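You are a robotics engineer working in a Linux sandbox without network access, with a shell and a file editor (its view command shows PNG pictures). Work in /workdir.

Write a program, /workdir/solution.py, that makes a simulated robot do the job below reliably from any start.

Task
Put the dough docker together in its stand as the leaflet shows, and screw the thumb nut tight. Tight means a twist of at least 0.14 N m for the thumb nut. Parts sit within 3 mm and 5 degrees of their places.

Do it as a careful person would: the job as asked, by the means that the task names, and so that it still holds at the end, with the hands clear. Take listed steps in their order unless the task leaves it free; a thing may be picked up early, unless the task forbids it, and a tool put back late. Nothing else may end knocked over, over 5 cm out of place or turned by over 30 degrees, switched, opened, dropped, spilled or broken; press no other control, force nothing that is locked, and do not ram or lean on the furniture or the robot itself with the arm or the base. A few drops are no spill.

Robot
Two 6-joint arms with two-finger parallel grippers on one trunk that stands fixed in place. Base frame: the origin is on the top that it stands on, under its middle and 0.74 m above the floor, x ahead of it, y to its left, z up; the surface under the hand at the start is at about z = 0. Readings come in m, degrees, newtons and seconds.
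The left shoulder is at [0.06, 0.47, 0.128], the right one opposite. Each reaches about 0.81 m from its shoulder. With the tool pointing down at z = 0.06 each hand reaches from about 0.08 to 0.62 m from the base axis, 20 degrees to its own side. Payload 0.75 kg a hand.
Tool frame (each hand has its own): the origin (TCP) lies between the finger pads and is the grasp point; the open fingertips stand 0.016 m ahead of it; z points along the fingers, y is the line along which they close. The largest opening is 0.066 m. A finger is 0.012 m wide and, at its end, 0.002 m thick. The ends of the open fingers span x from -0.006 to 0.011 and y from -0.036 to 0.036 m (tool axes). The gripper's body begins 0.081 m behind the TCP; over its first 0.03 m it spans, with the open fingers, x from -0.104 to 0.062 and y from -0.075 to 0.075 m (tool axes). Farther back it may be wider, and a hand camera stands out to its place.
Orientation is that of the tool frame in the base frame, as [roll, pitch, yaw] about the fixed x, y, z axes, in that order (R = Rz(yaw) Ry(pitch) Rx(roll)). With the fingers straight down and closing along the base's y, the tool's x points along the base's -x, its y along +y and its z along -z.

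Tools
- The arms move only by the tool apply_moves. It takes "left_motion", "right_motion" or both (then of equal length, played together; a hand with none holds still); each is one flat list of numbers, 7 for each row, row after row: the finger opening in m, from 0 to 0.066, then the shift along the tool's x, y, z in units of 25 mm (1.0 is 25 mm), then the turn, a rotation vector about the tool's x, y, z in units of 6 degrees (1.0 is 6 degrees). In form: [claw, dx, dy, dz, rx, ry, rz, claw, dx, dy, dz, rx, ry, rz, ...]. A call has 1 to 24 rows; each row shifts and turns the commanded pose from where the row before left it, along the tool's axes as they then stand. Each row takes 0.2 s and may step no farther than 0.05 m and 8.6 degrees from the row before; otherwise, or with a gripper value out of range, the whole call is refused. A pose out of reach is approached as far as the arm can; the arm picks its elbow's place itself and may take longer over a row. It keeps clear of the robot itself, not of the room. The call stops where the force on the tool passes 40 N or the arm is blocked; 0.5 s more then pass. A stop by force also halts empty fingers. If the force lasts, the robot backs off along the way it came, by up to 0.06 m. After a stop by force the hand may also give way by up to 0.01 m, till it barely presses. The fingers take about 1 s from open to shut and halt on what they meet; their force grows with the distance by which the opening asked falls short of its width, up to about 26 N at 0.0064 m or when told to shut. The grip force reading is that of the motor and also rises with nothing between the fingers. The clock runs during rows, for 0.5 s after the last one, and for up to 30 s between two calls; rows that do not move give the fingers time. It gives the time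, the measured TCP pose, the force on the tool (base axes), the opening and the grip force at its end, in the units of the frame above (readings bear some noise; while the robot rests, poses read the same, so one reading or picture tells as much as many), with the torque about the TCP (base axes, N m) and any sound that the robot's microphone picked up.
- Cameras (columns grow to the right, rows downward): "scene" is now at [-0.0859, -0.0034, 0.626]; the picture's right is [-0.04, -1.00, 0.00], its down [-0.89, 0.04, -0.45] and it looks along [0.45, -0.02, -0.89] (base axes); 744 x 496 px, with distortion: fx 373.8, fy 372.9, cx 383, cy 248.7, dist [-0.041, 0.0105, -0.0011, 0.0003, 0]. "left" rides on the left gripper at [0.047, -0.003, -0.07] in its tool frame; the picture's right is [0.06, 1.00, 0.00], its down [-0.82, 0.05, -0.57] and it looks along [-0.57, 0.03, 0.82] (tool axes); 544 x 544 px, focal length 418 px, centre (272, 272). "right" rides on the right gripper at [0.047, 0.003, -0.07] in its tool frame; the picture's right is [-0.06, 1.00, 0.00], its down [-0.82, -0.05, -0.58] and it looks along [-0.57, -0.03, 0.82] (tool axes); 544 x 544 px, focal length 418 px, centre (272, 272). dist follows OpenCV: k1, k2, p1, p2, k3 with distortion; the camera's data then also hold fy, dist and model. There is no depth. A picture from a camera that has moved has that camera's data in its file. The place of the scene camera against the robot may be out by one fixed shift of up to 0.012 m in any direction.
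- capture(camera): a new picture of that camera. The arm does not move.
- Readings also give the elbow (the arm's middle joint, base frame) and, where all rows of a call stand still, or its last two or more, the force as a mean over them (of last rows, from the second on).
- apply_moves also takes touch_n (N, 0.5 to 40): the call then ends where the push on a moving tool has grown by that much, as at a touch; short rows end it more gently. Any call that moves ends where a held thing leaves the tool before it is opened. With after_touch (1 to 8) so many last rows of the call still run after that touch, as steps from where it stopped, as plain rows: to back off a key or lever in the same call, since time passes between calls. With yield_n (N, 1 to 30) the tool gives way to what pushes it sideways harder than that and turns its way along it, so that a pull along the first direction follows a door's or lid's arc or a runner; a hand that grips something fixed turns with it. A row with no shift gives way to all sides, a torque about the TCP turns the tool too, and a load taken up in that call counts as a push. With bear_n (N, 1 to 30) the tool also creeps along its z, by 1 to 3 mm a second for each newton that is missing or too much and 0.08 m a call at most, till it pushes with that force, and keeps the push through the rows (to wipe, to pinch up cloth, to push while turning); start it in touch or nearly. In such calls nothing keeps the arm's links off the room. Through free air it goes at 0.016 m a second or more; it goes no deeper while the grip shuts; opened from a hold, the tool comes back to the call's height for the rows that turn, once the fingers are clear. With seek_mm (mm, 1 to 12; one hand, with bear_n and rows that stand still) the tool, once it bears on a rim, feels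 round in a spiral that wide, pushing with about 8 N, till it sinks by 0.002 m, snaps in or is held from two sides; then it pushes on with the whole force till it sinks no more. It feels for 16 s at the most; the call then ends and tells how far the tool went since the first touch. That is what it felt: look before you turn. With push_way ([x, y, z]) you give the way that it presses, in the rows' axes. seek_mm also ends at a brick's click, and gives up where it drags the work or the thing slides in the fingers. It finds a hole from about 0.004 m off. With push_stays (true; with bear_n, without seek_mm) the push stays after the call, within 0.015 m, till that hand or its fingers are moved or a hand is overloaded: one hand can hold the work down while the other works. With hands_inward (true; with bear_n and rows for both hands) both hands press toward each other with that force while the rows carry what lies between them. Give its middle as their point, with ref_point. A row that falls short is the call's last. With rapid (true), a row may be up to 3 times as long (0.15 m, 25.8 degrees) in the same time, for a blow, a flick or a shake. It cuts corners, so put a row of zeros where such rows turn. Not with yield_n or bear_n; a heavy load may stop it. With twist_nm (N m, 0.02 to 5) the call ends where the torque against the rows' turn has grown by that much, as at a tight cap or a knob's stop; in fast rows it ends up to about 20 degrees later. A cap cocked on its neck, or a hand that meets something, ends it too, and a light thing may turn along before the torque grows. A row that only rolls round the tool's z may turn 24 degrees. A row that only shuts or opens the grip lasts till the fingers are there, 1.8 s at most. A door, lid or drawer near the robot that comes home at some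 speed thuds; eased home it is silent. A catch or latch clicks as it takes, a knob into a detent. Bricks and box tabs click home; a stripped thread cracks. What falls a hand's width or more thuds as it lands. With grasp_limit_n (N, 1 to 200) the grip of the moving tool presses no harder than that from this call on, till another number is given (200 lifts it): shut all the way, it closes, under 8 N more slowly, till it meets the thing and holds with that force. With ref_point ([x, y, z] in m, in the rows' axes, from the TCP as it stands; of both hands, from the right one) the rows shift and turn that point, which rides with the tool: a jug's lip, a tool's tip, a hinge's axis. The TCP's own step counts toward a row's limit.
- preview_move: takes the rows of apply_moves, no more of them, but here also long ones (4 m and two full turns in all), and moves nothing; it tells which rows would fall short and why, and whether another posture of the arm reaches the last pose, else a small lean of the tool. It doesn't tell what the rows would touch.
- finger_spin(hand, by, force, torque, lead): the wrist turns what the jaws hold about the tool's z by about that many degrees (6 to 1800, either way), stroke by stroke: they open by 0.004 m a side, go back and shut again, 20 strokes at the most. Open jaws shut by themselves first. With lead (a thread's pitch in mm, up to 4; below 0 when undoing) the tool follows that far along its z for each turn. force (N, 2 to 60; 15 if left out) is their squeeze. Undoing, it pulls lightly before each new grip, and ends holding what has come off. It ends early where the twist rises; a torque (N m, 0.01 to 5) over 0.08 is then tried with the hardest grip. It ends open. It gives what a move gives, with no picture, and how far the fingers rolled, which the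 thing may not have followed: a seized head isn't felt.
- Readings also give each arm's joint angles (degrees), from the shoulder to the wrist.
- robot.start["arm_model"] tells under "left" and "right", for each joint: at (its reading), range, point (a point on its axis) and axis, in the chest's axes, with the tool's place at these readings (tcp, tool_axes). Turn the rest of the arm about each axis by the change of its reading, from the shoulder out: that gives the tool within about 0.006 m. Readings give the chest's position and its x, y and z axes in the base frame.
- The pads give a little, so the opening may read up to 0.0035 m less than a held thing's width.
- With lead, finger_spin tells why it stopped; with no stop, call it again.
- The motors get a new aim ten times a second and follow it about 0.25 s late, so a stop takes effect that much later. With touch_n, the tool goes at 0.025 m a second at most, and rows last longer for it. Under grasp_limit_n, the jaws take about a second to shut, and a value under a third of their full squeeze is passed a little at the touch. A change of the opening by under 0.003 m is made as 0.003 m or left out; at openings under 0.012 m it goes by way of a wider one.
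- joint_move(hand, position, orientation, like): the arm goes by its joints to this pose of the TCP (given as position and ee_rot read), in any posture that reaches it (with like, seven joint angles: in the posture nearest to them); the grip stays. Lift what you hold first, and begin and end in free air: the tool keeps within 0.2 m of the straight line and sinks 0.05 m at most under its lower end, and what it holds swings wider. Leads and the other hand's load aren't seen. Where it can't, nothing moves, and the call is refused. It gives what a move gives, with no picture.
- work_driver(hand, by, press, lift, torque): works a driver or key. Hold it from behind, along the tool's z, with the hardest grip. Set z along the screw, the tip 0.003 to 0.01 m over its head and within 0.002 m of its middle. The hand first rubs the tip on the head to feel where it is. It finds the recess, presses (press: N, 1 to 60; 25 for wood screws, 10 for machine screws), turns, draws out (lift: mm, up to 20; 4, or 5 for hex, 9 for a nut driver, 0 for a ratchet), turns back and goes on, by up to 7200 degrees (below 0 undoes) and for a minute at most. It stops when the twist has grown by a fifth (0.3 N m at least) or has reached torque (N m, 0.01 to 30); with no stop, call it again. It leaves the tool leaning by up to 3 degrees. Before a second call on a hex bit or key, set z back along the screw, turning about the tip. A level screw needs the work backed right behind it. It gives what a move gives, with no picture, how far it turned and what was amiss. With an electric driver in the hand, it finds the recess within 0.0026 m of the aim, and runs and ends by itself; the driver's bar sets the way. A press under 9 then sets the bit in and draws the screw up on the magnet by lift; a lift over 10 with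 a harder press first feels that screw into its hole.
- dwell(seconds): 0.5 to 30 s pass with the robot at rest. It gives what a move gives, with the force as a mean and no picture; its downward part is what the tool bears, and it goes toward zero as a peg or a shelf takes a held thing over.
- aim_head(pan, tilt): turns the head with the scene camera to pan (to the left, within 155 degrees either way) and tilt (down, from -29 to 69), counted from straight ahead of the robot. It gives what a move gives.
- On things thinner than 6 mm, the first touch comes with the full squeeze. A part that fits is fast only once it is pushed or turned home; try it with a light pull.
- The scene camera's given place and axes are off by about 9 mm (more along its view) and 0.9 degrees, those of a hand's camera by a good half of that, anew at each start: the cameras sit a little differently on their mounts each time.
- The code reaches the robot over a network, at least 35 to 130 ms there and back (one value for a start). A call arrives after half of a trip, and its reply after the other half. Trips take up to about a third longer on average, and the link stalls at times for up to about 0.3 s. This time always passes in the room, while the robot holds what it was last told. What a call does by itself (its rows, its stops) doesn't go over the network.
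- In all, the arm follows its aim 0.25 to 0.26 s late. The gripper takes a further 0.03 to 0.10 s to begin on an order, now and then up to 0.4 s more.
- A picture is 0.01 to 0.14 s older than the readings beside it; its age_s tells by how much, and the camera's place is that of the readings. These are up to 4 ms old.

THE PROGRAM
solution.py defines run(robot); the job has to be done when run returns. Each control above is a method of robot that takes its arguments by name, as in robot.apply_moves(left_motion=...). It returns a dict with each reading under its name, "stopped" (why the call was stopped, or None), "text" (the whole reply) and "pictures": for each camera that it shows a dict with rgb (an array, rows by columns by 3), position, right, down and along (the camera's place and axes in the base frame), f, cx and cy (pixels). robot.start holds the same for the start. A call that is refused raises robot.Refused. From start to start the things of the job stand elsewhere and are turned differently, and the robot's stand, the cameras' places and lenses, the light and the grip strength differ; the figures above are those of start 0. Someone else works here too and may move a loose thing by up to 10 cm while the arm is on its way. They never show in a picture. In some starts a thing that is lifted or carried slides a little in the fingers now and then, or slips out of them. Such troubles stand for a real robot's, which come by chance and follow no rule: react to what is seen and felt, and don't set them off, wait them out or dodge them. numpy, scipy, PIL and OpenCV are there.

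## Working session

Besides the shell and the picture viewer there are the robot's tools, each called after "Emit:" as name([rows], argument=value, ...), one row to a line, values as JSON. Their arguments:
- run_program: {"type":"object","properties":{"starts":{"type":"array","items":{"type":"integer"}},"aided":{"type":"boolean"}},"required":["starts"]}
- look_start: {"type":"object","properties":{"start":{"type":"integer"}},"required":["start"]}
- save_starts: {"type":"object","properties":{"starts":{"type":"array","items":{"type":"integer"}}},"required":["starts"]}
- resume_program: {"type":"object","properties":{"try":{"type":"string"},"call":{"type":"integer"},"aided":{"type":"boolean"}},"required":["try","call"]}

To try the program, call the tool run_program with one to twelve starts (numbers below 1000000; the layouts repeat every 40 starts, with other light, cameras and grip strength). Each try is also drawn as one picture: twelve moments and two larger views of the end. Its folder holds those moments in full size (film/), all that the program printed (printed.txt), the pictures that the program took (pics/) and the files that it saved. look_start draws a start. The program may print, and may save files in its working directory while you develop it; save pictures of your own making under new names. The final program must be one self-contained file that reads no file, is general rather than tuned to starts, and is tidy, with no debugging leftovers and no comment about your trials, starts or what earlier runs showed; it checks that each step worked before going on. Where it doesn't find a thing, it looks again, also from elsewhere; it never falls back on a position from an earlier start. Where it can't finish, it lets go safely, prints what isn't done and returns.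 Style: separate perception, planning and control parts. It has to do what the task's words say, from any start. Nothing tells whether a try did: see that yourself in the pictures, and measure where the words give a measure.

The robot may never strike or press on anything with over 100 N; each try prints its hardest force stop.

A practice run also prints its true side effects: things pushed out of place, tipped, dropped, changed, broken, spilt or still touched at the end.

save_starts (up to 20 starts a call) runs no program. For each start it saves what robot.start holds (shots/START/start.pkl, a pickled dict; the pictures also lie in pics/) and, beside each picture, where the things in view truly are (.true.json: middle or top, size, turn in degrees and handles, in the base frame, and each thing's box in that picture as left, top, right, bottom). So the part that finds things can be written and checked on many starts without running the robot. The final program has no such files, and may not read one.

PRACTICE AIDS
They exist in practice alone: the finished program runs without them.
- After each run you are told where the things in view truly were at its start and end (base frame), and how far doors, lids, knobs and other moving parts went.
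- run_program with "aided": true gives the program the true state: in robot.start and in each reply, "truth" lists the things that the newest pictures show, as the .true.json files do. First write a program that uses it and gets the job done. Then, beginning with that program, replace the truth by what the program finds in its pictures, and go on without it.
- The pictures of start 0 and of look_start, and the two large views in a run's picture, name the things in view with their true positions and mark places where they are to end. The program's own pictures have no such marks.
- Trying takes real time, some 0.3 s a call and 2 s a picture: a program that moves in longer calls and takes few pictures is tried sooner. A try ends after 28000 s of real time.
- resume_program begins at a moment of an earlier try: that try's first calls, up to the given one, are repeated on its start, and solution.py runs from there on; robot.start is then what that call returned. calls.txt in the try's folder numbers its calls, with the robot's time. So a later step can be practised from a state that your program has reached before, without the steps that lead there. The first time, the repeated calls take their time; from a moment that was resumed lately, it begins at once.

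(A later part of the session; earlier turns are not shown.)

Emit:
run_program(starts=[472,477,452,467,445,446,455,456,460,461,462,473], aided=true)

```text
start 472: the program ran to its end; ended at 680 s after 558 calls; force stops 0; side effects: none; picture: runs/032_start472/film.png
truly, at the start (base frame, m): end bush middle [0.151, -0.249, 0.013], turned -65.0 degrees; pin wheel middle [-0.016, 0.253, 0.014], turned 114.0 degrees; spacer ring middle [0.175, -0.186, 0.013], turned -45.0 degrees; pin wheel middle [0.072, 0.287, 0.014], turned -90.0 degrees; spacer ring middle [0.116, -0.302, 0.013], turned 59.0 degrees; pin wheel middle [0.103, 0.147, 0.014], turned 101.0 degrees; spacer ring middle [0.081, -0.21, 0.013], turned -109.0 degrees; pin wheel middle [0.162, 0.287, 0.014], turned -90.0 degrees; spacer ring middle [0.229, -0.159, 0.01], turned 114.0 degrees; pin wheel middle [0.226, 0.153, 0.014], turned -127.0 degrees; end bush middle [-0.023, -0.292, 0.013], turned 118.0 degrees; thumb nut middle [-0.015, -0.2, 0.017], turned 6.0 degrees; dough docker leaflet middle [0.392, 0.003, 0.133], turned -91.0 degrees; docker handle middle [0.167, -0.025, 0.084], turned -90.0 degrees; docker stand middle [0.167, -0.01, 0.045], turned -90.0 degrees; blue wheel board middle [0.117, 0.24, 0.004], turned -90.0 degrees
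truly, at the end (base frame, m): end bush middle [0.15, -0.251, 0.013], turned -65.0 degrees; pin wheel middle [-0.016, 0.253, 0.014], turned 114.0 degrees; spacer ring middle [0.179, -0.176, 0.013], turned -49.0 degrees; pin wheel middle [0.072, 0.287, 0.014], turned -90.0 degrees; spacer ring middle [0.115, -0.304, 0.013], turned 59.0 degrees; pin wheel middle [0.103, 0.147, 0.014], turned 101.0 degrees; spacer ring middle [0.08, -0.212, 0.013], turned -109.0 degrees; pin wheel middle [0.162, 0.287, 0.014], turned -90.0 degrees; spacer ring middle [0.229, -0.16, 0.009], turned 111.0 degrees; pin wheel middle [0.226, 0.153, 0.014], turned -127.0 degrees; end bush middle [-0.024, -0.293, 0.013], turned 117.0 degrees; thumb nut middle [0.167, 0.06, 0.161], turned -60.0 degrees; yellow parts board middle [0.106, -0.242, 0.004], turned -91.0 degrees; docker handle middle [0.167, -0.024, 0.084], turned -90.0 degrees; docker stand middle [0.167, -0.01, 0.045], turned -90.0 degrees; blue wheel board middle [0.117, 0.24, 0.004], turned -90.0 degrees
Setback: there is no thumb nut where one seemed to lie.
Setback: the thumb nut is no longer where it was.
Setback: there is no thumb nut where one seemed to lie.
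Setback: there is no thumb nut where one seemed to lie.
Setback: the thumb nut is no longer where it was.
Setback: the thumb nut is no longer where it was.
Setback: the fingers missed the thumb nut.
Setback: there is no thumb nut where one seemed to lie.
Setback: there is no thumb nut where one seemed to lie.
Setback: there is no thumb nut where one seemed to lie.
Setback: there is no thumb nut where one seemed to lie.
CRASH

start 477: the program ran to its end; ended at 590 s after 449 calls; force stops 0; side effects: none; picture: runs/032_start477/film.png
truly, at the start (base frame, m): end bush middle [0.259, -0.232, 0.013], turned 113.0 degrees; pin wheel middle [0.031, 0.3, 0.014], turned -19.0 degrees; spacer ring middle [0.137, -0.186, 0.013], turned -27.0 degrees; pin wheel middle [0.049, 0.225, 0.014], turned 12.0 degrees; spacer ring middle [0.05, -0.109, 0.009], turned 27.0 degrees; pin wheel middle [0.165, 0.226, 0.014], turned -86.0 degrees; spacer ring middle [0.022, -0.273, 0.01], turned -115.0 degrees; pin wheel middle [0.214, 0.313, 0.014], turned 41.0 degrees; spacer ring middle [0.228, -0.124, 0.013], turned 126.0 degrees; pin wheel middle [0.24, 0.211, 0.014], turned -94.0 degrees; end bush middle [0.132, -0.109, 0.01], turned 40.0 degrees; thumb nut middle [0.037, -0.192, 0.017], turned -12.0 degrees; docker handle middle [0.217, 0.025, 0.084], turned -90.0 degrees; dough docker leaflet middle [0.445, 0.041, 0.133], turned -83.0 degrees; docker stand middle [0.217, 0.04, 0.045], turned -90.0 degrees; yellow parts board middle [0.156, -0.19, 0.004], turned -88.0 degrees
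truly, at the end (base frame, m): end bush middle [0.259, -0.232, 0.013], turned 113.0 degrees; pin wheel middle [0.031, 0.3, 0.014], turned -19.0 degrees; spacer ring middle [0.137, -0.186, 0.013], turned -27.0 degrees; pin wheel middle [0.049, 0.225, 0.014], turned 12.0 degrees; spacer ring middle [0.05, -0.109, 0.009], turned 27.0 degrees; pin wheel middle [0.165, 0.226, 0.014], turned -86.0 degrees; spacer ring middle [0.022, -0.273, 0.01], turned -114.0 degrees; spacer ring middle [0.228, -0.124, 0.013], turned 126.0 degrees; pin wheel middle [0.24, 0.211, 0.014], turned -94.0 degrees; end bush middle [0.132, -0.109, 0.01], turned 40.0 degrees; thumb nut middle [0.217, 0.11, 0.161], turned -115.0 degrees; blue wheel board middle [0.162, 0.273, 0.004], turned -86.0 degrees; docker handle middle [0.217, 0.026, 0.084], turned -90.0 degrees; docker stand middle [0.217, 0.04, 0.045], turned -90.0 degrees; napkin middle [0.362, -0.471, 0.016], its own corners [[0.402, -0.503, 0.001], [0.35, -0.562, 0.016], [0.258, -0.441, 0.001], [0.46, -0.345, 0.001]], 34% lying open; dough docker leaflet middle [0.445, 0.041, 0.133], turned -83.0 degrees
Setback: the right arm was stopped: stopped in row 8 (right hand): the held thing left the tool; the commanded pose is now the measured one.
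Setback: the right arm finds no way.
Setback: there is no thumb nut where one seemed to lie.
Setback: the thumb nut is no longer where it was.
Setback: there is no thumb nut where one seemed to lie.
Setback: the thumb nut is no longer where it was.
Setback: there is no thumb nut where one seemed to lie.
Setback: there is no thumb nut where one seemed to lie.
Setback: there is no thumb nut where one seemed to lie.
Setback: there is no thumb nut where one seemed to lie.
CRASH

start 452: the program ran to its end; ended at 918 s after 683 calls; force stops 0; side effects: none; picture: runs/032_start452/film.png
truly, at the start (base frame, m): end bush middle [0.271, -0.367, 0.012], turned 43.0 degrees; pin wheel middle [0.079, 0.143, 0.014], turned -90.0 degrees; spacer ring middle [0.133, -0.332, 0.013], turned -119.0 degrees; pin wheel middle [0.026, 0.234, 0.012], turned 102.0 degrees; spacer ring middle [0.272, -0.21, 0.011], turned -108.0 degrees; pin wheel middle [0.179, 0.157, 0.014], turned 147.0 degrees; spacer ring middle [0.049, -0.308, 0.013], turned -106.0 degrees; pin wheel middle [0.176, 0.241, 0.014], turned -14.0 degrees; spacer ring middle [0.18, -0.295, 0.013], turned -177.0 degrees; pin wheel middle [0.284, 0.146, 0.014], turned 79.0 degrees; end bush middle [0.132, -0.229, 0.013], turned -89.0 degrees; thumb nut middle [0.209, -0.372, 0.014], turned -79.0 degrees; yellow parts board middle [0.157, -0.29, 0.004], turned -90.0 degrees; napkin middle [0.362, -0.571, 0.016], its own corners [[0.403, -0.603, 0.001], [0.351, -0.662, 0.016], [0.258, -0.541, 0.001], [0.46, -0.445, 0.001]], 34% lying open; docker handle middle [0.217, -0.074, 0.084], turned -90.0 degrees; docker stand middle [0.217, -0.06, 0.045], turned -90.0 degrees
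truly, at the end (base frame, m): end bush middle [0.271, -0.367, 0.012], turned 43.0 degrees; pin wheel middle [0.079, 0.143, 0.014], turned -90.0 degrees; spacer ring middle [0.133, -0.332, 0.013], turned -119.0 degrees; pin wheel middle [0.026, 0.234, 0.012], turned 102.0 degrees; spacer ring middle [0.272, -0.21, 0.011], turned -108.0 degrees; pin wheel middle [0.179, 0.157, 0.014], turned 147.0 degrees; spacer ring middle [0.049, -0.308, 0.013], turned -106.0 degrees; pin wheel middle [0.176, 0.241, 0.014], turned -14.0 degrees; spacer ring middle [0.18, -0.295, 0.013], turned -177.0 degrees; pin wheel middle [0.284, 0.146, 0.014], turned 79.0 degrees; end bush middle [0.132, -0.229, 0.013], turned -89.0 degrees; thumb nut middle [0.217, 0.01, 0.161], turned 138.0 degrees; yellow parts board middle [0.157, -0.29, 0.004], turned -90.0 degrees; docker handle middle [0.217, -0.074, 0.084], turned -90.0 degrees; blue wheel board middle [0.167, 0.19, 0.004], turned -90.0 degrees; docker stand middle [0.217, -0.06, 0.045], turned -90.0 degrees
Setback: neither hand can take the thumb nut.
Setback: there is no thumb nut where one seemed to lie.
Setback: the fingers missed the thumb nut.
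Setback: the fingers missed the thumb nut.
Setback: the thumb nut is no longer where it was.
Setback: the fingers missed the thumb nut.
Setback: the fingers missed the thumb nut.
Setback: the fingers missed the thumb nut.
Setback: there is no thumb nut where one seemed to lie.
Setback: there is no thumb nut where one seemed to lie.
Setback: neither hand can take the thumb nut.
CRASH

start 467: the program ran to its end; ended at 1181 s after 907 calls; force stops 0; side effects: none; picture: runs/032_start467/film.png
truly, at the start (base frame, m): end bush middle [0.032, -0.246, 0.012], turned -148.0 degrees; pin wheel middle [0.027, 0.218, 0.012], turned 70.0 degrees; spacer ring middle [0.198, -0.221, 0.013], turned 84.0 degrees; pin wheel middle [0.131, 0.214, 0.014], turned 149.0 degrees; spacer ring middle [0.267, -0.213, 0.01], turned 0.0 degrees; pin wheel middle [0.157, 0.088, 0.012], turned -6.0 degrees; spacer ring middle [0.112, -0.228, 0.013], turned -24.0 degrees; pin wheel middle [0.212, 0.237, 0.014], turned -90.0 degrees; spacer ring middle [0.173, -0.299, 0.013], turned -71.0 degrees; pin wheel middle [0.245, 0.15, 0.014], turned 54.0 degrees; end bush middle [0.147, -0.372, 0.009], turned 125.0 degrees; thumb nut middle [0.265, -0.348, 0.017], turned -126.0 degrees; docker handle middle [0.217, -0.074, 0.084], turned -90.0 degrees; yellow parts board middle [0.167, -0.288, 0.004], turned -93.0 degrees; docker stand middle [0.217, -0.06, 0.045], turned -90.0 degrees; dough docker leaflet middle [0.419, 0.024, 0.133], turned -90.0 degrees
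truly, at the end (base frame, m): end bush middle [0.032, -0.246, 0.012], turned -148.0 degrees; pin wheel middle [0.027, 0.218, 0.012], turned 70.0 degrees; spacer ring middle [0.198, -0.221, 0.013], turned 84.0 degrees; pin wheel middle [0.131, 0.214, 0.014], turned 149.0 degrees; spacer ring middle [0.286, -0.239, 0.013], turned 12.0 degrees; pin wheel middle [0.157, 0.088, 0.012], turned -6.0 degrees; spacer ring middle [0.112, -0.228, 0.013], turned -24.0 degrees; pin wheel middle [0.212, 0.237, 0.014], turned -90.0 degrees; spacer ring middle [0.173, -0.299, 0.013], turned -71.0 degrees; pin wheel middle [0.245, 0.15, 0.014], turned 54.0 degrees; end bush middle [0.147, -0.372, 0.009], turned 125.0 degrees; thumb nut middle [0.217, 0.01, 0.161], turned 41.0 degrees; yellow parts board middle [0.167, -0.288, 0.004], turned -93.0 degrees; docker handle middle [0.217, -0.075, 0.084], turned -90.0 degrees; docker stand middle [0.217, -0.06, 0.045], turned -90.0 degrees; dough docker leaflet middle [0.419, 0.024, 0.133], turned -90.0 degrees
Setback: there is no thumb nut where one seemed to lie.
Setback: there is no thumb nut where one seemed to lie.
Setback: there is no thumb nut where one seemed to lie.
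Setback: there is no thumb nut where one seemed to lie.
Setback: there is no thumb nut where one seemed to lie.
Setback: there is no thumb nut where one seemed to lie.
Setback: there is no thumb nut where one seemed to lie.
Setback: there is no thumb nut where one seemed to lie.
Setback: the thumb nut is no longer where it was.
CRASH

start 445: the program ran to its end; ended at 954 s after 750 calls; force stops 0; side effects: none; picture: runs/032_start445/film.png
truly, at the start (base frame, m): end bush middle [0.199, -0.317, 0.013], turned 115.0 degrees; pin wheel middle [0.101, 0.099, 0.014], turned 78.0 degrees; spacer ring middle [0.273, -0.205, 0.01], turned 96.0 degrees; pin wheel middle [0.122, 0.237, 0.014], turned -90.0 degrees; spacer ring middle [0.07, -0.215, 0.013], turned -97.0 degrees; pin wheel middle [0.187, 0.143, 0.014], turned -94.0 degrees; spacer ring middle [0.126, -0.261, 0.013], turned -36.0 degrees; pin wheel middle [0.212, 0.237, 0.014], turned -90.0 degrees; spacer ring middle [0.11, -0.214, 0.013], turned -112.0 degrees; pin wheel middle [0.255, 0.143, 0.014], turned -90.0 degrees; end bush middle [0.048, -0.278, 0.013], turned 47.0 degrees; thumb nut middle [0.301, -0.291, 0.013], turned 118.0 degrees; docker handle middle [0.217, -0.074, 0.084], turned -90.0 degrees; dough docker leaflet middle [0.441, -0.035, 0.133], turned -93.0 degrees; docker stand middle [0.217, -0.06, 0.045], turned -90.0 degrees; yellow parts board middle [0.157, -0.285, 0.004], turned -90.0 degrees
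truly, at the end (base frame, m): end bush middle [0.198, -0.317, 0.013], turned 115.0 degrees; pin wheel middle [0.101, 0.099, 0.014], turned 78.0 degrees; spacer ring middle [0.273, -0.205, 0.01], turned 96.0 degrees; pin wheel middle [0.122, 0.237, 0.014], turned -90.0 degrees; spacer ring middle [0.07, -0.216, 0.013], turned -97.0 degrees; pin wheel middle [0.187, 0.143, 0.014], turned -94.0 degrees; spacer ring middle [0.126, -0.261, 0.013], turned -36.0 degrees; pin wheel middle [0.212, 0.237, 0.014], turned -90.0 degrees; spacer ring middle [0.11, -0.214, 0.013], turned -112.0 degrees; pin wheel middle [0.255, 0.143, 0.014], turned -90.0 degrees; end bush middle [0.048, -0.278, 0.013], turned 47.0 degrees; thumb nut middle [0.216, 0.01, 0.161], turned -150.0 degrees; yellow parts board middle [0.156, -0.285, 0.004], turned -90.0 degrees; docker handle middle [0.217, -0.075, 0.084], turned -90.0 degrees; docker stand middle [0.217, -0.06, 0.045], turned -90.0 degrees; dough docker leaflet middle [0.441, -0.035, 0.133], turned -93.0 degrees
Setback: there is no thumb nut where one seemed to lie.
Setback: the thumb nut is no longer where it was.
Setback: the thumb nut is no longer where it was.
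Setback: there is no thumb nut where one seemed to lie.
Setback: there is no thumb nut where one seemed to lie.
Setback: the thumb nut is no longer where it was.
Setback: there is no thumb nut where one seemed to lie.
Setback: the thumb nut is no longer where it was.
Setback: there is no thumb nut where one seemed to lie.
Setback: there is no thumb nut where one seemed to lie.
Setback: there is no thumb nut where one seemed to lie.
CRASH

start 446: the program ran to its end; ended at 633 s after 548 calls; force stops 0; side effects: none; picture: runs/032_start446/film.png
truly, at the start (base frame, m): end bush middle [0.189, -0.321, 0.013], turned 88.0 degrees; pin wheel middle [0.03, 0.191, 0.014], turned -88.0 degrees; spacer ring middle [0.118, -0.175, 0.01], turned -113.0 degrees; pin wheel middle [0.006, 0.272, 0.014], turned -136.0 degrees; spacer ring middle [0.112, -0.237, 0.013], turned -75.0 degrees; pin wheel middle [0.142, 0.138, 0.011], turned 89.0 degrees; spacer ring middle [0.073, -0.246, 0.013], turned 57.0 degrees; pin wheel middle [0.159, 0.289, 0.014], turned -88.0 degrees; spacer ring middle [0.242, -0.281, 0.013], turned 0.0 degrees; pin wheel middle [0.223, 0.192, 0.014], turned -121.0 degrees; end bush middle [0.196, -0.209, 0.013], turned 14.0 degrees; thumb nut middle [0.01, -0.281, 0.017], turned 151.0 degrees; dough docker leaflet middle [0.391, 0.076, 0.133], turned -88.0 degrees; docker handle middle [0.167, -0.025, 0.084], turned -90.0 degrees; docker stand middle [0.167, -0.01, 0.045], turned -90.0 degrees; yellow parts board middle [0.113, -0.256, 0.004], turned -93.0 degrees
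truly, at the end (base frame, m): end bush middle [0.189, -0.321, 0.013], turned 88.0 degrees; pin wheel middle [0.03, 0.191, 0.014], turned -88.0 degrees; spacer ring middle [0.118, -0.175, 0.01], turned -113.0 degrees; pin wheel middle [0.006, 0.272, 0.014], turned -136.0 degrees; spacer ring middle [0.112, -0.237, 0.013], turned -75.0 degrees; pin wheel middle [0.142, 0.138, 0.011], turned 89.0 degrees; spacer ring middle [0.073, -0.246, 0.013], turned 57.0 degrees; pin wheel middle [0.159, 0.289, 0.014], turned -88.0 degrees; spacer ring middle [0.242, -0.281, 0.013], turned 0.0 degrees; pin wheel middle [0.223, 0.192, 0.014], turned -121.0 degrees; end bush middle [0.196, -0.209, 0.013], turned 14.0 degrees; thumb nut middle [0.167, 0.06, 0.161], turned 69.0 degrees; yellow parts board middle [0.113, -0.256, 0.004], turned -93.0 degrees; docker handle middle [0.167, -0.024, 0.084], turned -90.0 degrees; docker stand middle [0.167, -0.01, 0.045], turned -90.0 degrees; dough docker leaflet middle [0.391, 0.076, 0.133], turned -88.0 degrees
Setback: the thumb nut is no longer where it was.
Setback: there is no thumb nut where one seemed to lie.
Setback: there is no thumb nut where one seemed to lie.
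Setback: there is no thumb nut where one seemed to lie.
Setback: the thumb nut is no longer where it was.
Setback: there is no thumb nut where one seemed to lie.
Setback: there is no thumb nut where one seemed to lie.
Setback: there is no thumb nut where one seemed to lie.
Setback: there is no thumb nut where one seemed to lie.
Setback: there is no thumb nut where one seemed to lie.
Setback: there is no thumb nut where one seemed to lie.
CRASH

start 455: the program ran to its end; ended at 863 s after 726 calls; force stops 0; side effects: none; picture: runs/032_start455/film.png
truly, at the start (base frame, m): end bush middle [0.043, -0.297, 0.013], turned -99.0 degrees; pin wheel middle [0.029, 0.193, 0.014], turned -90.0 degrees; spacer ring middle [0.181, -0.243, 0.013], turned -171.0 degrees; pin wheel middle [0.08, 0.276, 0.014], turned 162.0 degrees; spacer ring middle [-0.034, -0.311, 0.01], turned 94.0 degrees; pin wheel middle [0.117, 0.193, 0.014], turned -90.0 degrees; spacer ring middle [-0.007, -0.254, 0.013], turned 130.0 degrees; pin wheel middle [-0.024, 0.277, 0.012], turned -122.0 degrees; spacer ring middle [0.004, -0.173, 0.013], turned -157.0 degrees; pin wheel middle [0.231, 0.174, 0.014], turned 166.0 degrees; end bush middle [0.185, -0.317, 0.012], turned 8.0 degrees; thumb nut middle [0.234, -0.279, 0.017], turned -71.0 degrees; docker handle middle [0.167, -0.025, 0.084], turned -90.0 degrees; dough docker leaflet middle [0.384, 0.055, 0.133], turned -91.0 degrees; docker stand middle [0.167, -0.01, 0.045], turned -90.0 degrees; yellow parts board middle [0.107, -0.24, 0.004], turned -90.0 degrees
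truly, at the end (base frame, m): end bush middle [0.043, -0.297, 0.013], turned -99.0 degrees; pin wheel middle [0.029, 0.193, 0.014], turned -90.0 degrees; spacer ring middle [0.18, -0.243, 0.013], turned -171.0 degrees; pin wheel middle [0.08, 0.276, 0.014], turned 162.0 degrees; spacer ring middle [-0.034, -0.311, 0.01], turned 94.0 degrees; pin wheel middle [0.117, 0.193, 0.014], turned -90.0 degrees; spacer ring middle [-0.007, -0.254, 0.013], turned 130.0 degrees; pin wheel middle [-0.024, 0.277, 0.012], turned -122.0 degrees; spacer ring middle [0.004, -0.173, 0.013], turned -157.0 degrees; pin wheel middle [0.231, 0.174, 0.014], turned 166.0 degrees; end bush middle [0.185, -0.317, 0.012], turned 8.0 degrees; thumb nut middle [0.167, 0.06, 0.161], turned 105.0 degrees; yellow parts board middle [0.107, -0.24, 0.004], turned -90.0 degrees; docker handle middle [0.167, -0.024, 0.084], turned -90.0 degrees; docker stand middle [0.167, -0.01, 0.045], turned -90.0 degrees; dough docker leaflet middle [0.384, 0.055, 0.133], turned -91.0 degrees
Setback: there is no thumb nut where one seemed to lie.
Setback: there is no thumb nut where one seemed to lie.
Setback: there is no thumb nut where one seemed to lie.
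Setback: there is no thumb nut where one seemed to lie.
Setback: the fingers missed the thumb nut.
Setback: the thumb nut is no longer where it was.
Setback: there is no thumb nut where one seemed to lie.
Setback: there is no thumb nut where one seemed to lie.
Setback: the thumb nut is no longer where it was.
Setback: the thumb nut is no longer where it was.
Setback: the thumb nut is no longer where it was.
CRASH

start 456: the program ran to its end; ended at 873 s after 695 calls; force stops 0; side effects: none; picture: runs/032_start456/film.png
truly, at the start (base frame, m): end bush middle [0.078, -0.164, 0.011], turned 144.0 degrees; pin wheel middle [-0.005, 0.198, 0.014], turned -21.0 degrees; spacer ring middle [0.222, -0.237, 0.013], turned -121.0 degrees; pin wheel middle [0.048, 0.293, 0.014], turned -68.0 degrees; spacer ring middle [0.1, -0.214, 0.013], turned 167.0 degrees; pin wheel middle [0.106, 0.205, 0.014], turned 103.0 degrees; spacer ring middle [0.205, -0.291, 0.013], turned -64.0 degrees; pin wheel middle [0.171, 0.301, 0.014], turned -81.0 degrees; spacer ring middle [0.068, -0.324, 0.01], turned -101.0 degrees; pin wheel middle [0.205, 0.193, 0.014], turned -90.0 degrees; end bush middle [-0.03, -0.297, 0.013], turned -151.0 degrees; thumb nut middle [0.152, -0.17, 0.014], turned -38.0 degrees; dough docker leaflet middle [0.39, 0.117, 0.133], turned -86.0 degrees; docker handle middle [0.167, -0.024, 0.084], turned -90.0 degrees; docker stand middle [0.167, -0.01, 0.045], turned -90.0 degrees; blue wheel board middle [0.117, 0.24, 0.004], turned -90.0 degrees
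truly, at the end (base frame, m): end bush middle [0.151, -0.202, 0.013], turned 166.0 degrees; pin wheel middle [-0.005, 0.198, 0.014], turned -21.0 degrees; pin wheel middle [0.048, 0.293, 0.014], turned -68.0 degrees; spacer ring middle [0.033, -0.215, 0.013], turned 166.0 degrees; pin wheel middle [0.106, 0.205, 0.014], turned 103.0 degrees; pin wheel middle [0.171, 0.301, 0.014], turned -81.0 degrees; spacer ring middle [0.12, -0.307, 0.013], turned -119.0 degrees; pin wheel middle [0.205, 0.193, 0.014], turned -90.0 degrees; end bush middle [-0.03, -0.298, 0.013], turned -151.0 degrees; thumb nut middle [0.167, 0.06, 0.161], turned -39.0 degrees; yellow parts board middle [0.089, -0.247, 0.004], turned -97.0 degrees; docker handle middle [0.167, -0.024, 0.084], turned -90.0 degrees; docker stand middle [0.167, -0.01, 0.045], turned -90.0 degrees; dough docker leaflet middle [0.39, 0.117, 0.133], turned -86.0 degrees; blue wheel board middle [0.117, 0.24, 0.004], turned -90.0 degrees; napkin middle [0.312, -0.521, 0.016], its own corners [[0.353, -0.553, 0.001], [0.301, -0.612, 0.016], [0.208, -0.491, 0.001], [0.41, -0.395, 0.001]], 34% lying open
Setback: there is no thumb nut where one seemed to lie.
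Setback: the thumb nut is no longer where it was.
Setback: there is no thumb nut where one seemed to lie.
Setback: there is no thumb nut where one seemed to lie.
Setback: there is no thumb nut where one seemed to lie.
Setback: there is no thumb nut where one seemed to lie.
Setback: the thumb nut is no longer where it was.
Setback: there is no thumb nut where one seemed to lie.
Setback: there is no thumb nut where one seemed to lie.
CRASH

start 460: the program ran to its end; ended at 1139 s after 921 calls; force stops 0; side effects: none; picture: runs/032_start460/film.png
truly, at the start (base frame, m): end bush middle [0.059, -0.272, 0.013], turned 157.0 degrees; pin wheel middle [0.09, 0.132, 0.014], turned -74.0 degrees; spacer ring middle [0.286, -0.316, 0.013], turned 0.0 degrees; pin wheel middle [0.122, 0.237, 0.014], turned -90.0 degrees; spacer ring middle [0.203, -0.209, 0.01], turned 106.0 degrees; pin wheel middle [0.167, 0.143, 0.014], turned -90.0 degrees; spacer ring middle [0.288, -0.245, 0.013], turned -154.0 degrees; pin wheel middle [0.212, 0.237, 0.014], turned -90.0 degrees; spacer ring middle [0.019, -0.321, 0.013], turned -33.0 degrees; pin wheel middle [0.255, 0.143, 0.014], turned -90.0 degrees; end bush middle [0.189, -0.333, 0.013], turned -34.0 degrees; thumb nut middle [0.24, -0.275, 0.017], turned 152.0 degrees; docker handle middle [0.217, -0.074, 0.084], turned -90.0 degrees; dough docker leaflet middle [0.435, -0.103, 0.133], turned -85.0 degrees; docker stand middle [0.217, -0.06, 0.045], turned -90.0 degrees; blue wheel board middle [0.167, 0.19, 0.004], turned -90.0 degrees
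truly, at the end (base frame, m): end bush middle [0.054, -0.27, 0.013], turned 158.0 degrees; pin wheel middle [0.09, 0.132, 0.014], turned -74.0 degrees; spacer ring middle [0.281, -0.31, 0.013], turned 1.0 degrees; pin wheel middle [0.122, 0.237, 0.014], turned -90.0 degrees; spacer ring middle [0.203, -0.207, 0.01], turned 108.0 degrees; pin wheel middle [0.167, 0.143, 0.014], turned -90.0 degrees; spacer ring middle [0.284, -0.24, 0.013], turned -152.0 degrees; pin wheel middle [0.212, 0.237, 0.014], turned -90.0 degrees; spacer ring middle [-0.001, -0.318, 0.005], turned -36.0 degrees; pin wheel middle [0.255, 0.143, 0.014], turned -90.0 degrees; end bush middle [0.185, -0.329, 0.013], turned -33.0 degrees; thumb nut middle [0.217, 0.01, 0.161], turned -75.0 degrees; yellow parts board middle [0.15, -0.281, 0.004], turned -97.0 degrees; docker handle middle [0.217, -0.074, 0.084], turned -90.0 degrees; docker stand middle [0.217, -0.06, 0.045], turned -90.0 degrees; dough docker leaflet middle [0.435, -0.103, 0.133], turned -85.0 degrees
Setback: there is no thumb nut where one seemed to lie.
Setback: there is no thumb nut where one seemed to lie.
Setback: the fingers missed the thumb nut.
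Setback: there is no thumb nut where one seemed to lie.
Setback: the thumb nut is no longer where it was.
Setback: the thumb nut is no longer where it was.
Setback: there is no thumb nut where one seemed to lie.
Setback: the fingers missed the thumb nut.
Setback: the thumb nut is no longer where it was.
Setback: the left arm finds no way.
Setback: the thumb nut is no longer where it was.
CRASH

start 461: the program ran to its end; ended at 968 s after 818 calls; force stops 0; side effects: none; picture: runs/032_start461/film.png
truly, at the start (base frame, m): end bush middle [0.147, -0.278, 0.013], turned 148.0 degrees; pin wheel middle [0.029, 0.198, 0.014], turned -87.0 degrees; spacer ring middle [0.041, -0.189, 0.013], turned -26.0 degrees; pin wheel middle [-0.007, 0.263, 0.014], turned 7.0 degrees; spacer ring middle [0.07, -0.328, 0.01], turned 5.0 degrees; pin wheel middle [0.117, 0.202, 0.014], turned -87.0 degrees; spacer ring middle [0.175, -0.173, 0.013], turned 60.0 degrees; pin wheel middle [0.134, 0.298, 0.014], turned -147.0 degrees; spacer ring middle [0.204, -0.246, 0.013], turned 130.0 degrees; pin wheel middle [0.196, 0.194, 0.014], turned 109.0 degrees; end bush middle [0.06, -0.245, 0.013], turned -148.0 degrees; thumb nut middle [0.234, -0.31, 0.017], turned 174.0 degrees; docker handle middle [0.167, -0.024, 0.084], turned -90.0 degrees; dough docker leaflet middle [0.395, 0.081, 0.133], turned -85.0 degrees; docker stand middle [0.167, -0.01, 0.045], turned -90.0 degrees; yellow parts board middle [0.107, -0.24, 0.004], turned -90.0 degrees
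truly, at the end (base frame, m): end bush middle [0.147, -0.278, 0.013], turned 148.0 degrees; pin wheel middle [0.029, 0.198, 0.014], turned -87.0 degrees; spacer ring middle [0.041, -0.189, 0.013], turned -26.0 degrees; pin wheel middle [-0.007, 0.263, 0.014], turned 7.0 degrees; spacer ring middle [0.068, -0.327, 0.01], turned -1.0 degrees; pin wheel middle [0.117, 0.202, 0.014], turned -87.0 degrees; spacer ring middle [0.175, -0.173, 0.013], turned 60.0 degrees; pin wheel middle [0.134, 0.298, 0.014], turned -147.0 degrees; spacer ring middle [0.204, -0.246, 0.013], turned 130.0 degrees; pin wheel middle [0.196, 0.194, 0.014], turned 109.0 degrees; end bush middle [0.06, -0.245, 0.013], turned -148.0 degrees; thumb nut middle [0.167, 0.06, 0.161], turned -9.0 degrees; docker handle middle [0.167, -0.025, 0.084], turned -90.0 degrees; yellow parts board middle [0.107, -0.24, 0.004], turned -90.0 degrees; docker stand middle [0.167, -0.01, 0.045], turned -90.0 degrees; dough docker leaflet middle [0.395, 0.081, 0.133], turned -85.0 degrees
Setback: there is no thumb nut where one seemed to lie.
Setback: there is no thumb nut where one seemed to lie.
Setback: there is no thumb nut where one seemed to lie.
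Setback: there is no thumb nut where one seemed to lie.
Setback: there is no thumb nut where one seemed to lie.
Setback: there is no thumb nut where one seemed to lie.
Setback: the thumb nut is no longer where it was.
Setback: there is no thumb nut where one seemed to lie.
Setback: the fingers missed the thumb nut.
Setback: there is no thumb nut where one seemed to lie.
Setback: there is no thumb nut where one seemed to lie.
CRASH

start 462: the program ran to its end; ended at 1065 s after 831 calls; force stops 0; side effects: none; picture: runs/032_start462/film.png
truly, at the start (base frame, m): end bush middle [0.017, -0.279, 0.011], turned 69.0 degrees; pin wheel middle [0.137, 0.104, 0.014], turned 124.0 degrees; spacer ring middle [0.202, -0.217, 0.013], turned 175.0 degrees; pin wheel middle [0.023, 0.229, 0.011], turned -119.0 degrees; spacer ring middle [0.237, -0.361, 0.013], turned -18.0 degrees; pin wheel middle [0.207, 0.238, 0.014], turned -152.0 degrees; spacer ring middle [0.226, -0.252, 0.013], turned -3.0 degrees; pin wheel middle [0.11, 0.214, 0.014], turned -9.0 degrees; spacer ring middle [0.131, -0.232, 0.013], turned 179.0 degrees; pin wheel middle [0.229, 0.154, 0.014], turned 104.0 degrees; end bush middle [0.284, -0.211, 0.011], turned 146.0 degrees; thumb nut middle [0.29, -0.374, 0.013], turned 72.0 degrees; docker handle middle [0.217, -0.074, 0.084], turned -90.0 degrees; dough docker leaflet middle [0.445, -0.059, 0.133], turned -96.0 degrees; docker stand middle [0.217, -0.06, 0.045], turned -90.0 degrees; yellow parts board middle [0.157, -0.29, 0.004], turned -90.0 degrees
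truly, at the end (base frame, m): end bush middle [0.124, -0.292, 0.013], turned 72.0 degrees; pin wheel middle [0.137, 0.104, 0.014], turned 124.0 degrees; spacer ring middle [0.206, -0.221, 0.013], turned 174.0 degrees; pin wheel middle [0.023, 0.229, 0.011], turned -119.0 degrees; pin wheel middle [0.207, 0.238, 0.014], turned -152.0 degrees; spacer ring middle [0.23, -0.255, 0.013], turned -4.0 degrees; pin wheel middle [0.11, 0.214, 0.014], turned -9.0 degrees; spacer ring middle [0.13, -0.228, 0.013], turned 178.0 degrees; pin wheel middle [0.229, 0.154, 0.014], turned 104.0 degrees; end bush middle [0.285, -0.211, 0.01], turned 146.0 degrees; thumb nut middle [0.217, 0.01, 0.161], turned -106.0 degrees; yellow parts board middle [0.161, -0.293, 0.004], turned -90.0 degrees; docker handle middle [0.217, -0.074, 0.084], turned -90.0 degrees; docker stand middle [0.217, -0.06, 0.045], turned -90.0 degrees; blue wheel board middle [0.167, 0.19, 0.004], turned -90.0 degrees; dough docker leaflet middle [0.445, -0.059, 0.133], turned -96.0 degrees
Setback: there is no thumb nut where one seemed to lie.
Setback: there is no thumb nut where one seemed to lie.
Setback: there is no thumb nut where one seemed to lie.
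Setback: there is no thumb nut where one seemed to lie.
Setback: the fingers missed the thumb nut.
Setback: the thumb nut is no longer where it was.
Setback: the thumb nut is no longer where it was.
Setback: the fingers missed the thumb nut.
Setback: the fingers missed the thumb nut.
Setback: there is no thumb nut where one seemed to lie.
CRASH

start 473: the program ran to its end; ended at 742 s after 562 calls; force stops 0; side effects: none; picture: runs/032_start473/film.png
truly, at the start (base frame, m): end bush middle [0.065, -0.211, 0.011], turned 65.0 degrees; pin wheel middle [0.079, 0.143, 0.014], turned -90.0 degrees; spacer ring middle [0.204, -0.371, 0.01], turned 162.0 degrees; pin wheel middle [0.101, 0.254, 0.014], turned 80.0 degrees; spacer ring middle [0.112, -0.296, 0.013], turned 125.0 degrees; pin wheel middle [0.147, 0.102, 0.014], turned 7.0 degrees; spacer ring middle [0.288, -0.219, 0.013], turned -103.0 degrees; pin wheel middle [0.212, 0.237, 0.014], turned -90.0 degrees; spacer ring middle [0.267, -0.371, 0.01], turned -29.0 degrees; pin wheel middle [0.255, 0.143, 0.014], turned -90.0 degrees; end bush middle [0.194, -0.248, 0.013], turned -142.0 degrees; thumb nut middle [0.06, -0.277, 0.017], turned 101.0 degrees; docker handle middle [0.217, -0.075, 0.084], turned -90.0 degrees; dough docker leaflet middle [0.438, -0.003, 0.133], turned -87.0 degrees; docker stand middle [0.217, -0.06, 0.045], turned -90.0 degrees; blue wheel board middle [0.167, 0.19, 0.004], turned -90.0 degrees
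truly, at the end (base frame, m): end bush middle [0.065, -0.21, 0.011], turned 66.0 degrees; pin wheel middle [0.079, 0.142, 0.014], turned -90.0 degrees; spacer ring middle [0.204, -0.371, 0.01], turned 161.0 degrees; pin wheel middle [0.1, 0.253, 0.014], turned 80.0 degrees; spacer ring middle [0.112, -0.296, 0.013], turned 125.0 degrees; pin wheel middle [0.147, 0.102, 0.014], turned 7.0 degrees; spacer ring middle [0.288, -0.219, 0.013], turned -103.0 degrees; pin wheel middle [0.212, 0.237, 0.014], turned -90.0 degrees; spacer ring middle [0.267, -0.371, 0.01], turned -29.0 degrees; end bush middle [0.194, -0.248, 0.013], turned -142.0 degrees; thumb nut middle [0.219, 0.009, 0.161], turned 150.0 degrees; blue wheel board middle [0.167, 0.189, 0.004], turned -90.0 degrees; docker handle middle [0.218, -0.075, 0.084], turned -91.0 degrees; docker stand middle [0.218, -0.06, 0.045], turned -91.0 degrees; dough docker leaflet middle [0.439, -0.003, 0.133], turned -87.0 degrees; yellow parts board middle [0.157, -0.29, 0.004], turned -90.0 degrees
Setback: there is no thumb nut where one seemed to lie.
Setback: the fingers did not get round the thumb nut.
Setback: the fingers missed the thumb nut.
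Setback: the thumb nut is no longer where it was.
Setback: the fingers did not get round the thumb nut.
Setback: the fingers missed the thumb nut.
Setback: the thumb nut is no longer where it was.
Setback: the fingers missed the thumb nut.
Setback: there is no thumb nut where one seemed to lie.
CRASH
```

```bash
cd /workdir/runs; for r in 032_*; do echo == $r; awk '/ stack /{exit} {print}' $r/say.txt | grep "BIAS\|FORCED\|   on \|hover" | cut -d' ' -f3- | sed 's/  */ /g' | awk '{printf "%s ", $0} / on /{print ""}' | cut -c1-200; done; grep -h " sync " 032_start472/say.txt | head -20
```

```text
== 032_start445
BIAS  hover [ 0. -0. -2.1]  on [2.6 1.6 0.4] [([0.219, 0.011, 0.164], 7), ([0.217, -0.074, 0.084], 0)] 
FORCED  hover [-0.3 0.1 -0.8]  on [ 0.1 0. -2.5] [([0.216, 0.01, 0.161], 1), ([0.216, -0.074, 0.084], 0)] 
FORCED  hover [-0.2 1.9 -0.8]  on [ 0.3 -0.3 -2.6] [([0.216, 0.01, 0.161], 0), ([0.217, -0.075, 0.084], 0)] 
== 032_start446
BIAS  hover [ 0.3 0.2 -2.8]  on [-0.2 6.1 -1.6] [([0.167, 0.065, 0.162], 16), ([0.167, -0.025, 0.084], 0)] 
FORCED  hover [-0.8 -0.8 -2.2]  on [-1.3 0.3 0.6] [([0.166, 0.06, 0.163], 13), ([0.167, -0.025, 0.084], 0)] 
FORCED  hover [-0.8 1.8 -0.6]  on [-0.4 1.1 -1. ] [([0.167, 0.06, 0.161], 0), ([0.167, -0.024, 0.084], 0)] 
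== 032_start452
BIAS  hover [ 0.1 0.4 -3.1]  on [ 1.9 0.8 -1.1] [([0.219, 0.012, 0.161], 1), ([0.218, -0.073, 0.085], 1)] 
FORCED  hover [ 0. 0.6 -2.3]  on [-1.3 -0.2 -1.1] [([0.216, 0.01, 0.161], 0), ([0.217, -0.075, 0.084], 0)] 
FORCED  hover [0.1 0. 0.2]  on [-0.1 -0. -0.4] [([0.217, 0.011, 0.161], 1), ([0.217, -0.074, 0.084], 1)] 
== 032_start455
 hover [ 1.3 0.4 -0.9]  on [ 0.4 1.1 -4.1] [([0.167, 0.06, 0.161], 0), ([0.167, -0.025, 0.084], 0)] 
FORCED  hover [-0.9 0.2 -0.8]  on [-1.4 1.5 -3.8] [([0.165, 0.06, 0.161], 1), ([0.166, -0.025, 0.084], 1)] 
FORCED  hover [-3.3 0.7 -1.7]  on [ 3.3 -0.8 -1.2] [([0.168, 0.059, 0.164], 3), ([0.167, -0.024, 0.084], 1)] 
 hover [ 0.1 0.5 -1.4]  on [-0.9 1.2 -3.8] [([0.163, 0.06, 0.161], 2), ([0.166, -0.024, 0.084], 2)] 
== 032_start456
BIAS  hover [ 0.4 1.3 -1.1]  on [ 2.7 3.1 -1.4] [([0.17, 0.064, 0.161], 2), ([0.168, -0.022, 0.086], 2)] 
FORCED  hover [ 0.1 -0. -2.5]  on [-2.1 -1. -2.6] [([0.167, 0.062, 0.161], 2), ([0.167, -0.023, 0.084], 1)] 
FORCED  hover [ 0.9 -0. -2.2]  on [-0.4 0.7 -2.7] [([0.166, 0.061, 0.161], 0), ([0.167, -0.024, 0.084], 0)] 
== 032_start460
BIAS  hover [-0.3 0.4 -2.9]  on [-0.6 -2.1 -2. ] [([0.217, 0.007, 0.163], 4), ([0.217, -0.074, 0.084], 0)] 
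FORCED  hover [-0.4 0.5 -3.5]  on [ 0.2 -0. -4.4] [([0.217, 0.01, 0.161], 0), ([0.217, -0.075, 0.084], 0)] 
FORCED  hover [-0.7 -0.5 -2.1]  on [-0.2 -0.2 -4. ] [([0.217, 0.011, 0.161], 0), ([0.217, -0.074, 0.084], 0)] 
== 032_start461
 hover [ 0.8 0.4 -4.8]  on [ 0.7 0.1 -3.3] [([0.167, 0.061, 0.161], 0), ([0.167, -0.024, 0.084], 0)] 
FORCED  hover [ 0.7 0.4 -3.4]  on [-0.6 1.2 -3.2] [([0.165, 0.061, 0.161], 1), ([0.166, -0.024, 0.084], 1)] 
FORCED  hover [-0. -0.2 -3.3]  on [-1.6 -0.4 -2.6] [([0.166, 0.059, 0.161], 4), ([0.167, -0.025, 0.084], 0)] 
 hover [-1.1 0.6 -4.2]  on [-1.5 0. -3.1] [([0.166, 0.06, 0.161], 0), ([0.167, -0.024, 0.084], 0)] 
 hover [-0.2 0.3 -2.3]  on [-1.2 -0.2 -3.2] [([0.166, 0.06, 0.161], 0), ([0.166, -0.025, 0.084], 0)] 
== 032_start462
BIAS  hover [ 0.3 0.2 -1.9]  on [-3.1 2.1 -2.3] [([0.215, 0.011, 0.163], 0), ([0.217, -0.074, 0.084], 0)] 
FORCED  hover [-0.4 -0.9 -3.9]  on [ 1.5 1. -4.9] [([0.219, 0.011, 0.161], 1), ([0.218, -0.074, 0.084], 1)] 
FORCED  hover [0.4 0.3 0.1]  on [-0.4 -0.3 -3.9] [([0.217, 0.011, 0.161], 0), ([0.217, -0.074, 0.084], 0)] 
== 032_start467
BIAS  hover [ 0.6 1.3 -1.9]  on [ 0.7 -1.2 -0.6] [([0.218, 0.008, 0.163], 4), ([0.217, -0.073, 0.084], 1)] 
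FORCED  hover [ 0.7 0.3 -2.9]  on [ 0.3 0.2 -3.1] [([0.218, 0.01, 0.161], 0), ([0.217, -0.075, 0.084], 0)] 
FORCED  hover [-0.1 -0.6 -2.3]  on [-1.9 0.7 -3. ] [([0.217, 0.01, 0.161], 0), ([0.217, -0.074, 0.084], 0)] 
 hover [-0.2 -0.1 -2.7]  on [-0.2 0.5 -2.9] [([0.216, 0.01, 0.161], 0), ([0.217, -0.075, 0.084], 0)] 
== 032_start472
 hover [-0.1 0.5 -3.2]  on [ 1.2 0.1 -0.3] [([0.167, 0.06, 0.161], 0), ([0.167, -0.024, 0.084], 0)] 
FORCED  hover [ 1.5 -0.5 -2.8]  on [ 0.2 0.5 -0.4] [([0.166, 0.061, 0.161], 0), ([0.167, -0.024, 0.084], 0)] 
FORCED  hover [ 0. -0.9 -2.7]  on [ 0. 0.3 -0.1] [([0.167, 0.061, 0.161], 0), ([0.167, -0.024, 0.084], 0)] 
== 032_start473
 hover [-0.2 -0.3 -3.5]  on [ 0.9 0.3 -2.9] [([0.217, 0.01, 0.161], 0), ([0.217, -0.074, 0.084], 0)] 
FORCED  hover [-0.2 0.1 -1.4]  on [ 0.2 1.8 -2.4] [([0.217, 0.011, 0.161], 1), ([0.217, -0.074, 0.084], 0)] 
FORCED  hover [ 0.8 0.8 -1.9]  on [ 1. -0.2 -2.4] [([0.217, 0.01, 0.161], 1), ([0.217, -0.075, 0.084], 0)] 
== 032_start477
4 #-1   sync left [-0.07 -0.08  0.69 -0.2  -0.31 -0.2 ]
6 #-1   sync right [ 0.04 -0.17  0.69 -0.2  -0.32 -0.09]
49 #8   sync left [-0.07 -0.06 -0.02 -0.   -0.02 -0.17]
91 #17   sync right [-0.29  0.05 -0.21 -0.1   0.16 -0.4 ]
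171 #31   sync right [-0.22 -0.14  0.04  0.    0.2   0.08]
190 #35   sync left [-0.09 -0.03 -0.51  0.    0.34 -0.09]
209 #38   sync left [-0.24  0.01 -0.09  0.1   0.08  0.08]
238 #41   sync left [-0.14 -0.24 -0.01 -0.3   0.05 -0.09]
257 #44   sync left [-0.11 -0.06 -0.03  0.    0.2  -0.01]
272 #46   sync left [-0.16 -0.07 -0.05 -0.1   0.12 -0.17]
291 #49   sync left [-0.09 -0.03 -0.03 -0.    0.06  0.11]
307 #51   sync left [-0.14 -0.2   0.14 -0.1   0.06 -0.25]
333 #56   sync left [-0.06 -0.09  0.13 -0.    0.06  0.04]
358 #59   sync right [-0.04 -0.06 -0.02 -0.   -0.02  0.16]
383 #64   sync left [-0.05 -0.1   0.12  0.   -0.02  0.05]
412 #67   sync right [-0.04 -0.07 -0.22 -0.1   0.19  0.05]
437 #72   sync left [-0.14  0.05 -0.01  0.    0.26  0.16]
470 #75   sync right [-0.06 -0.04 -0.31 -0.1   0.25 -0.18]
514 #85   sync left [-0.31 -0.1   0.09 -0.    0.    0.09]
528 #87   sync right [-0.1   0.28 -0.84 -0.1   0.56  0.08]
```

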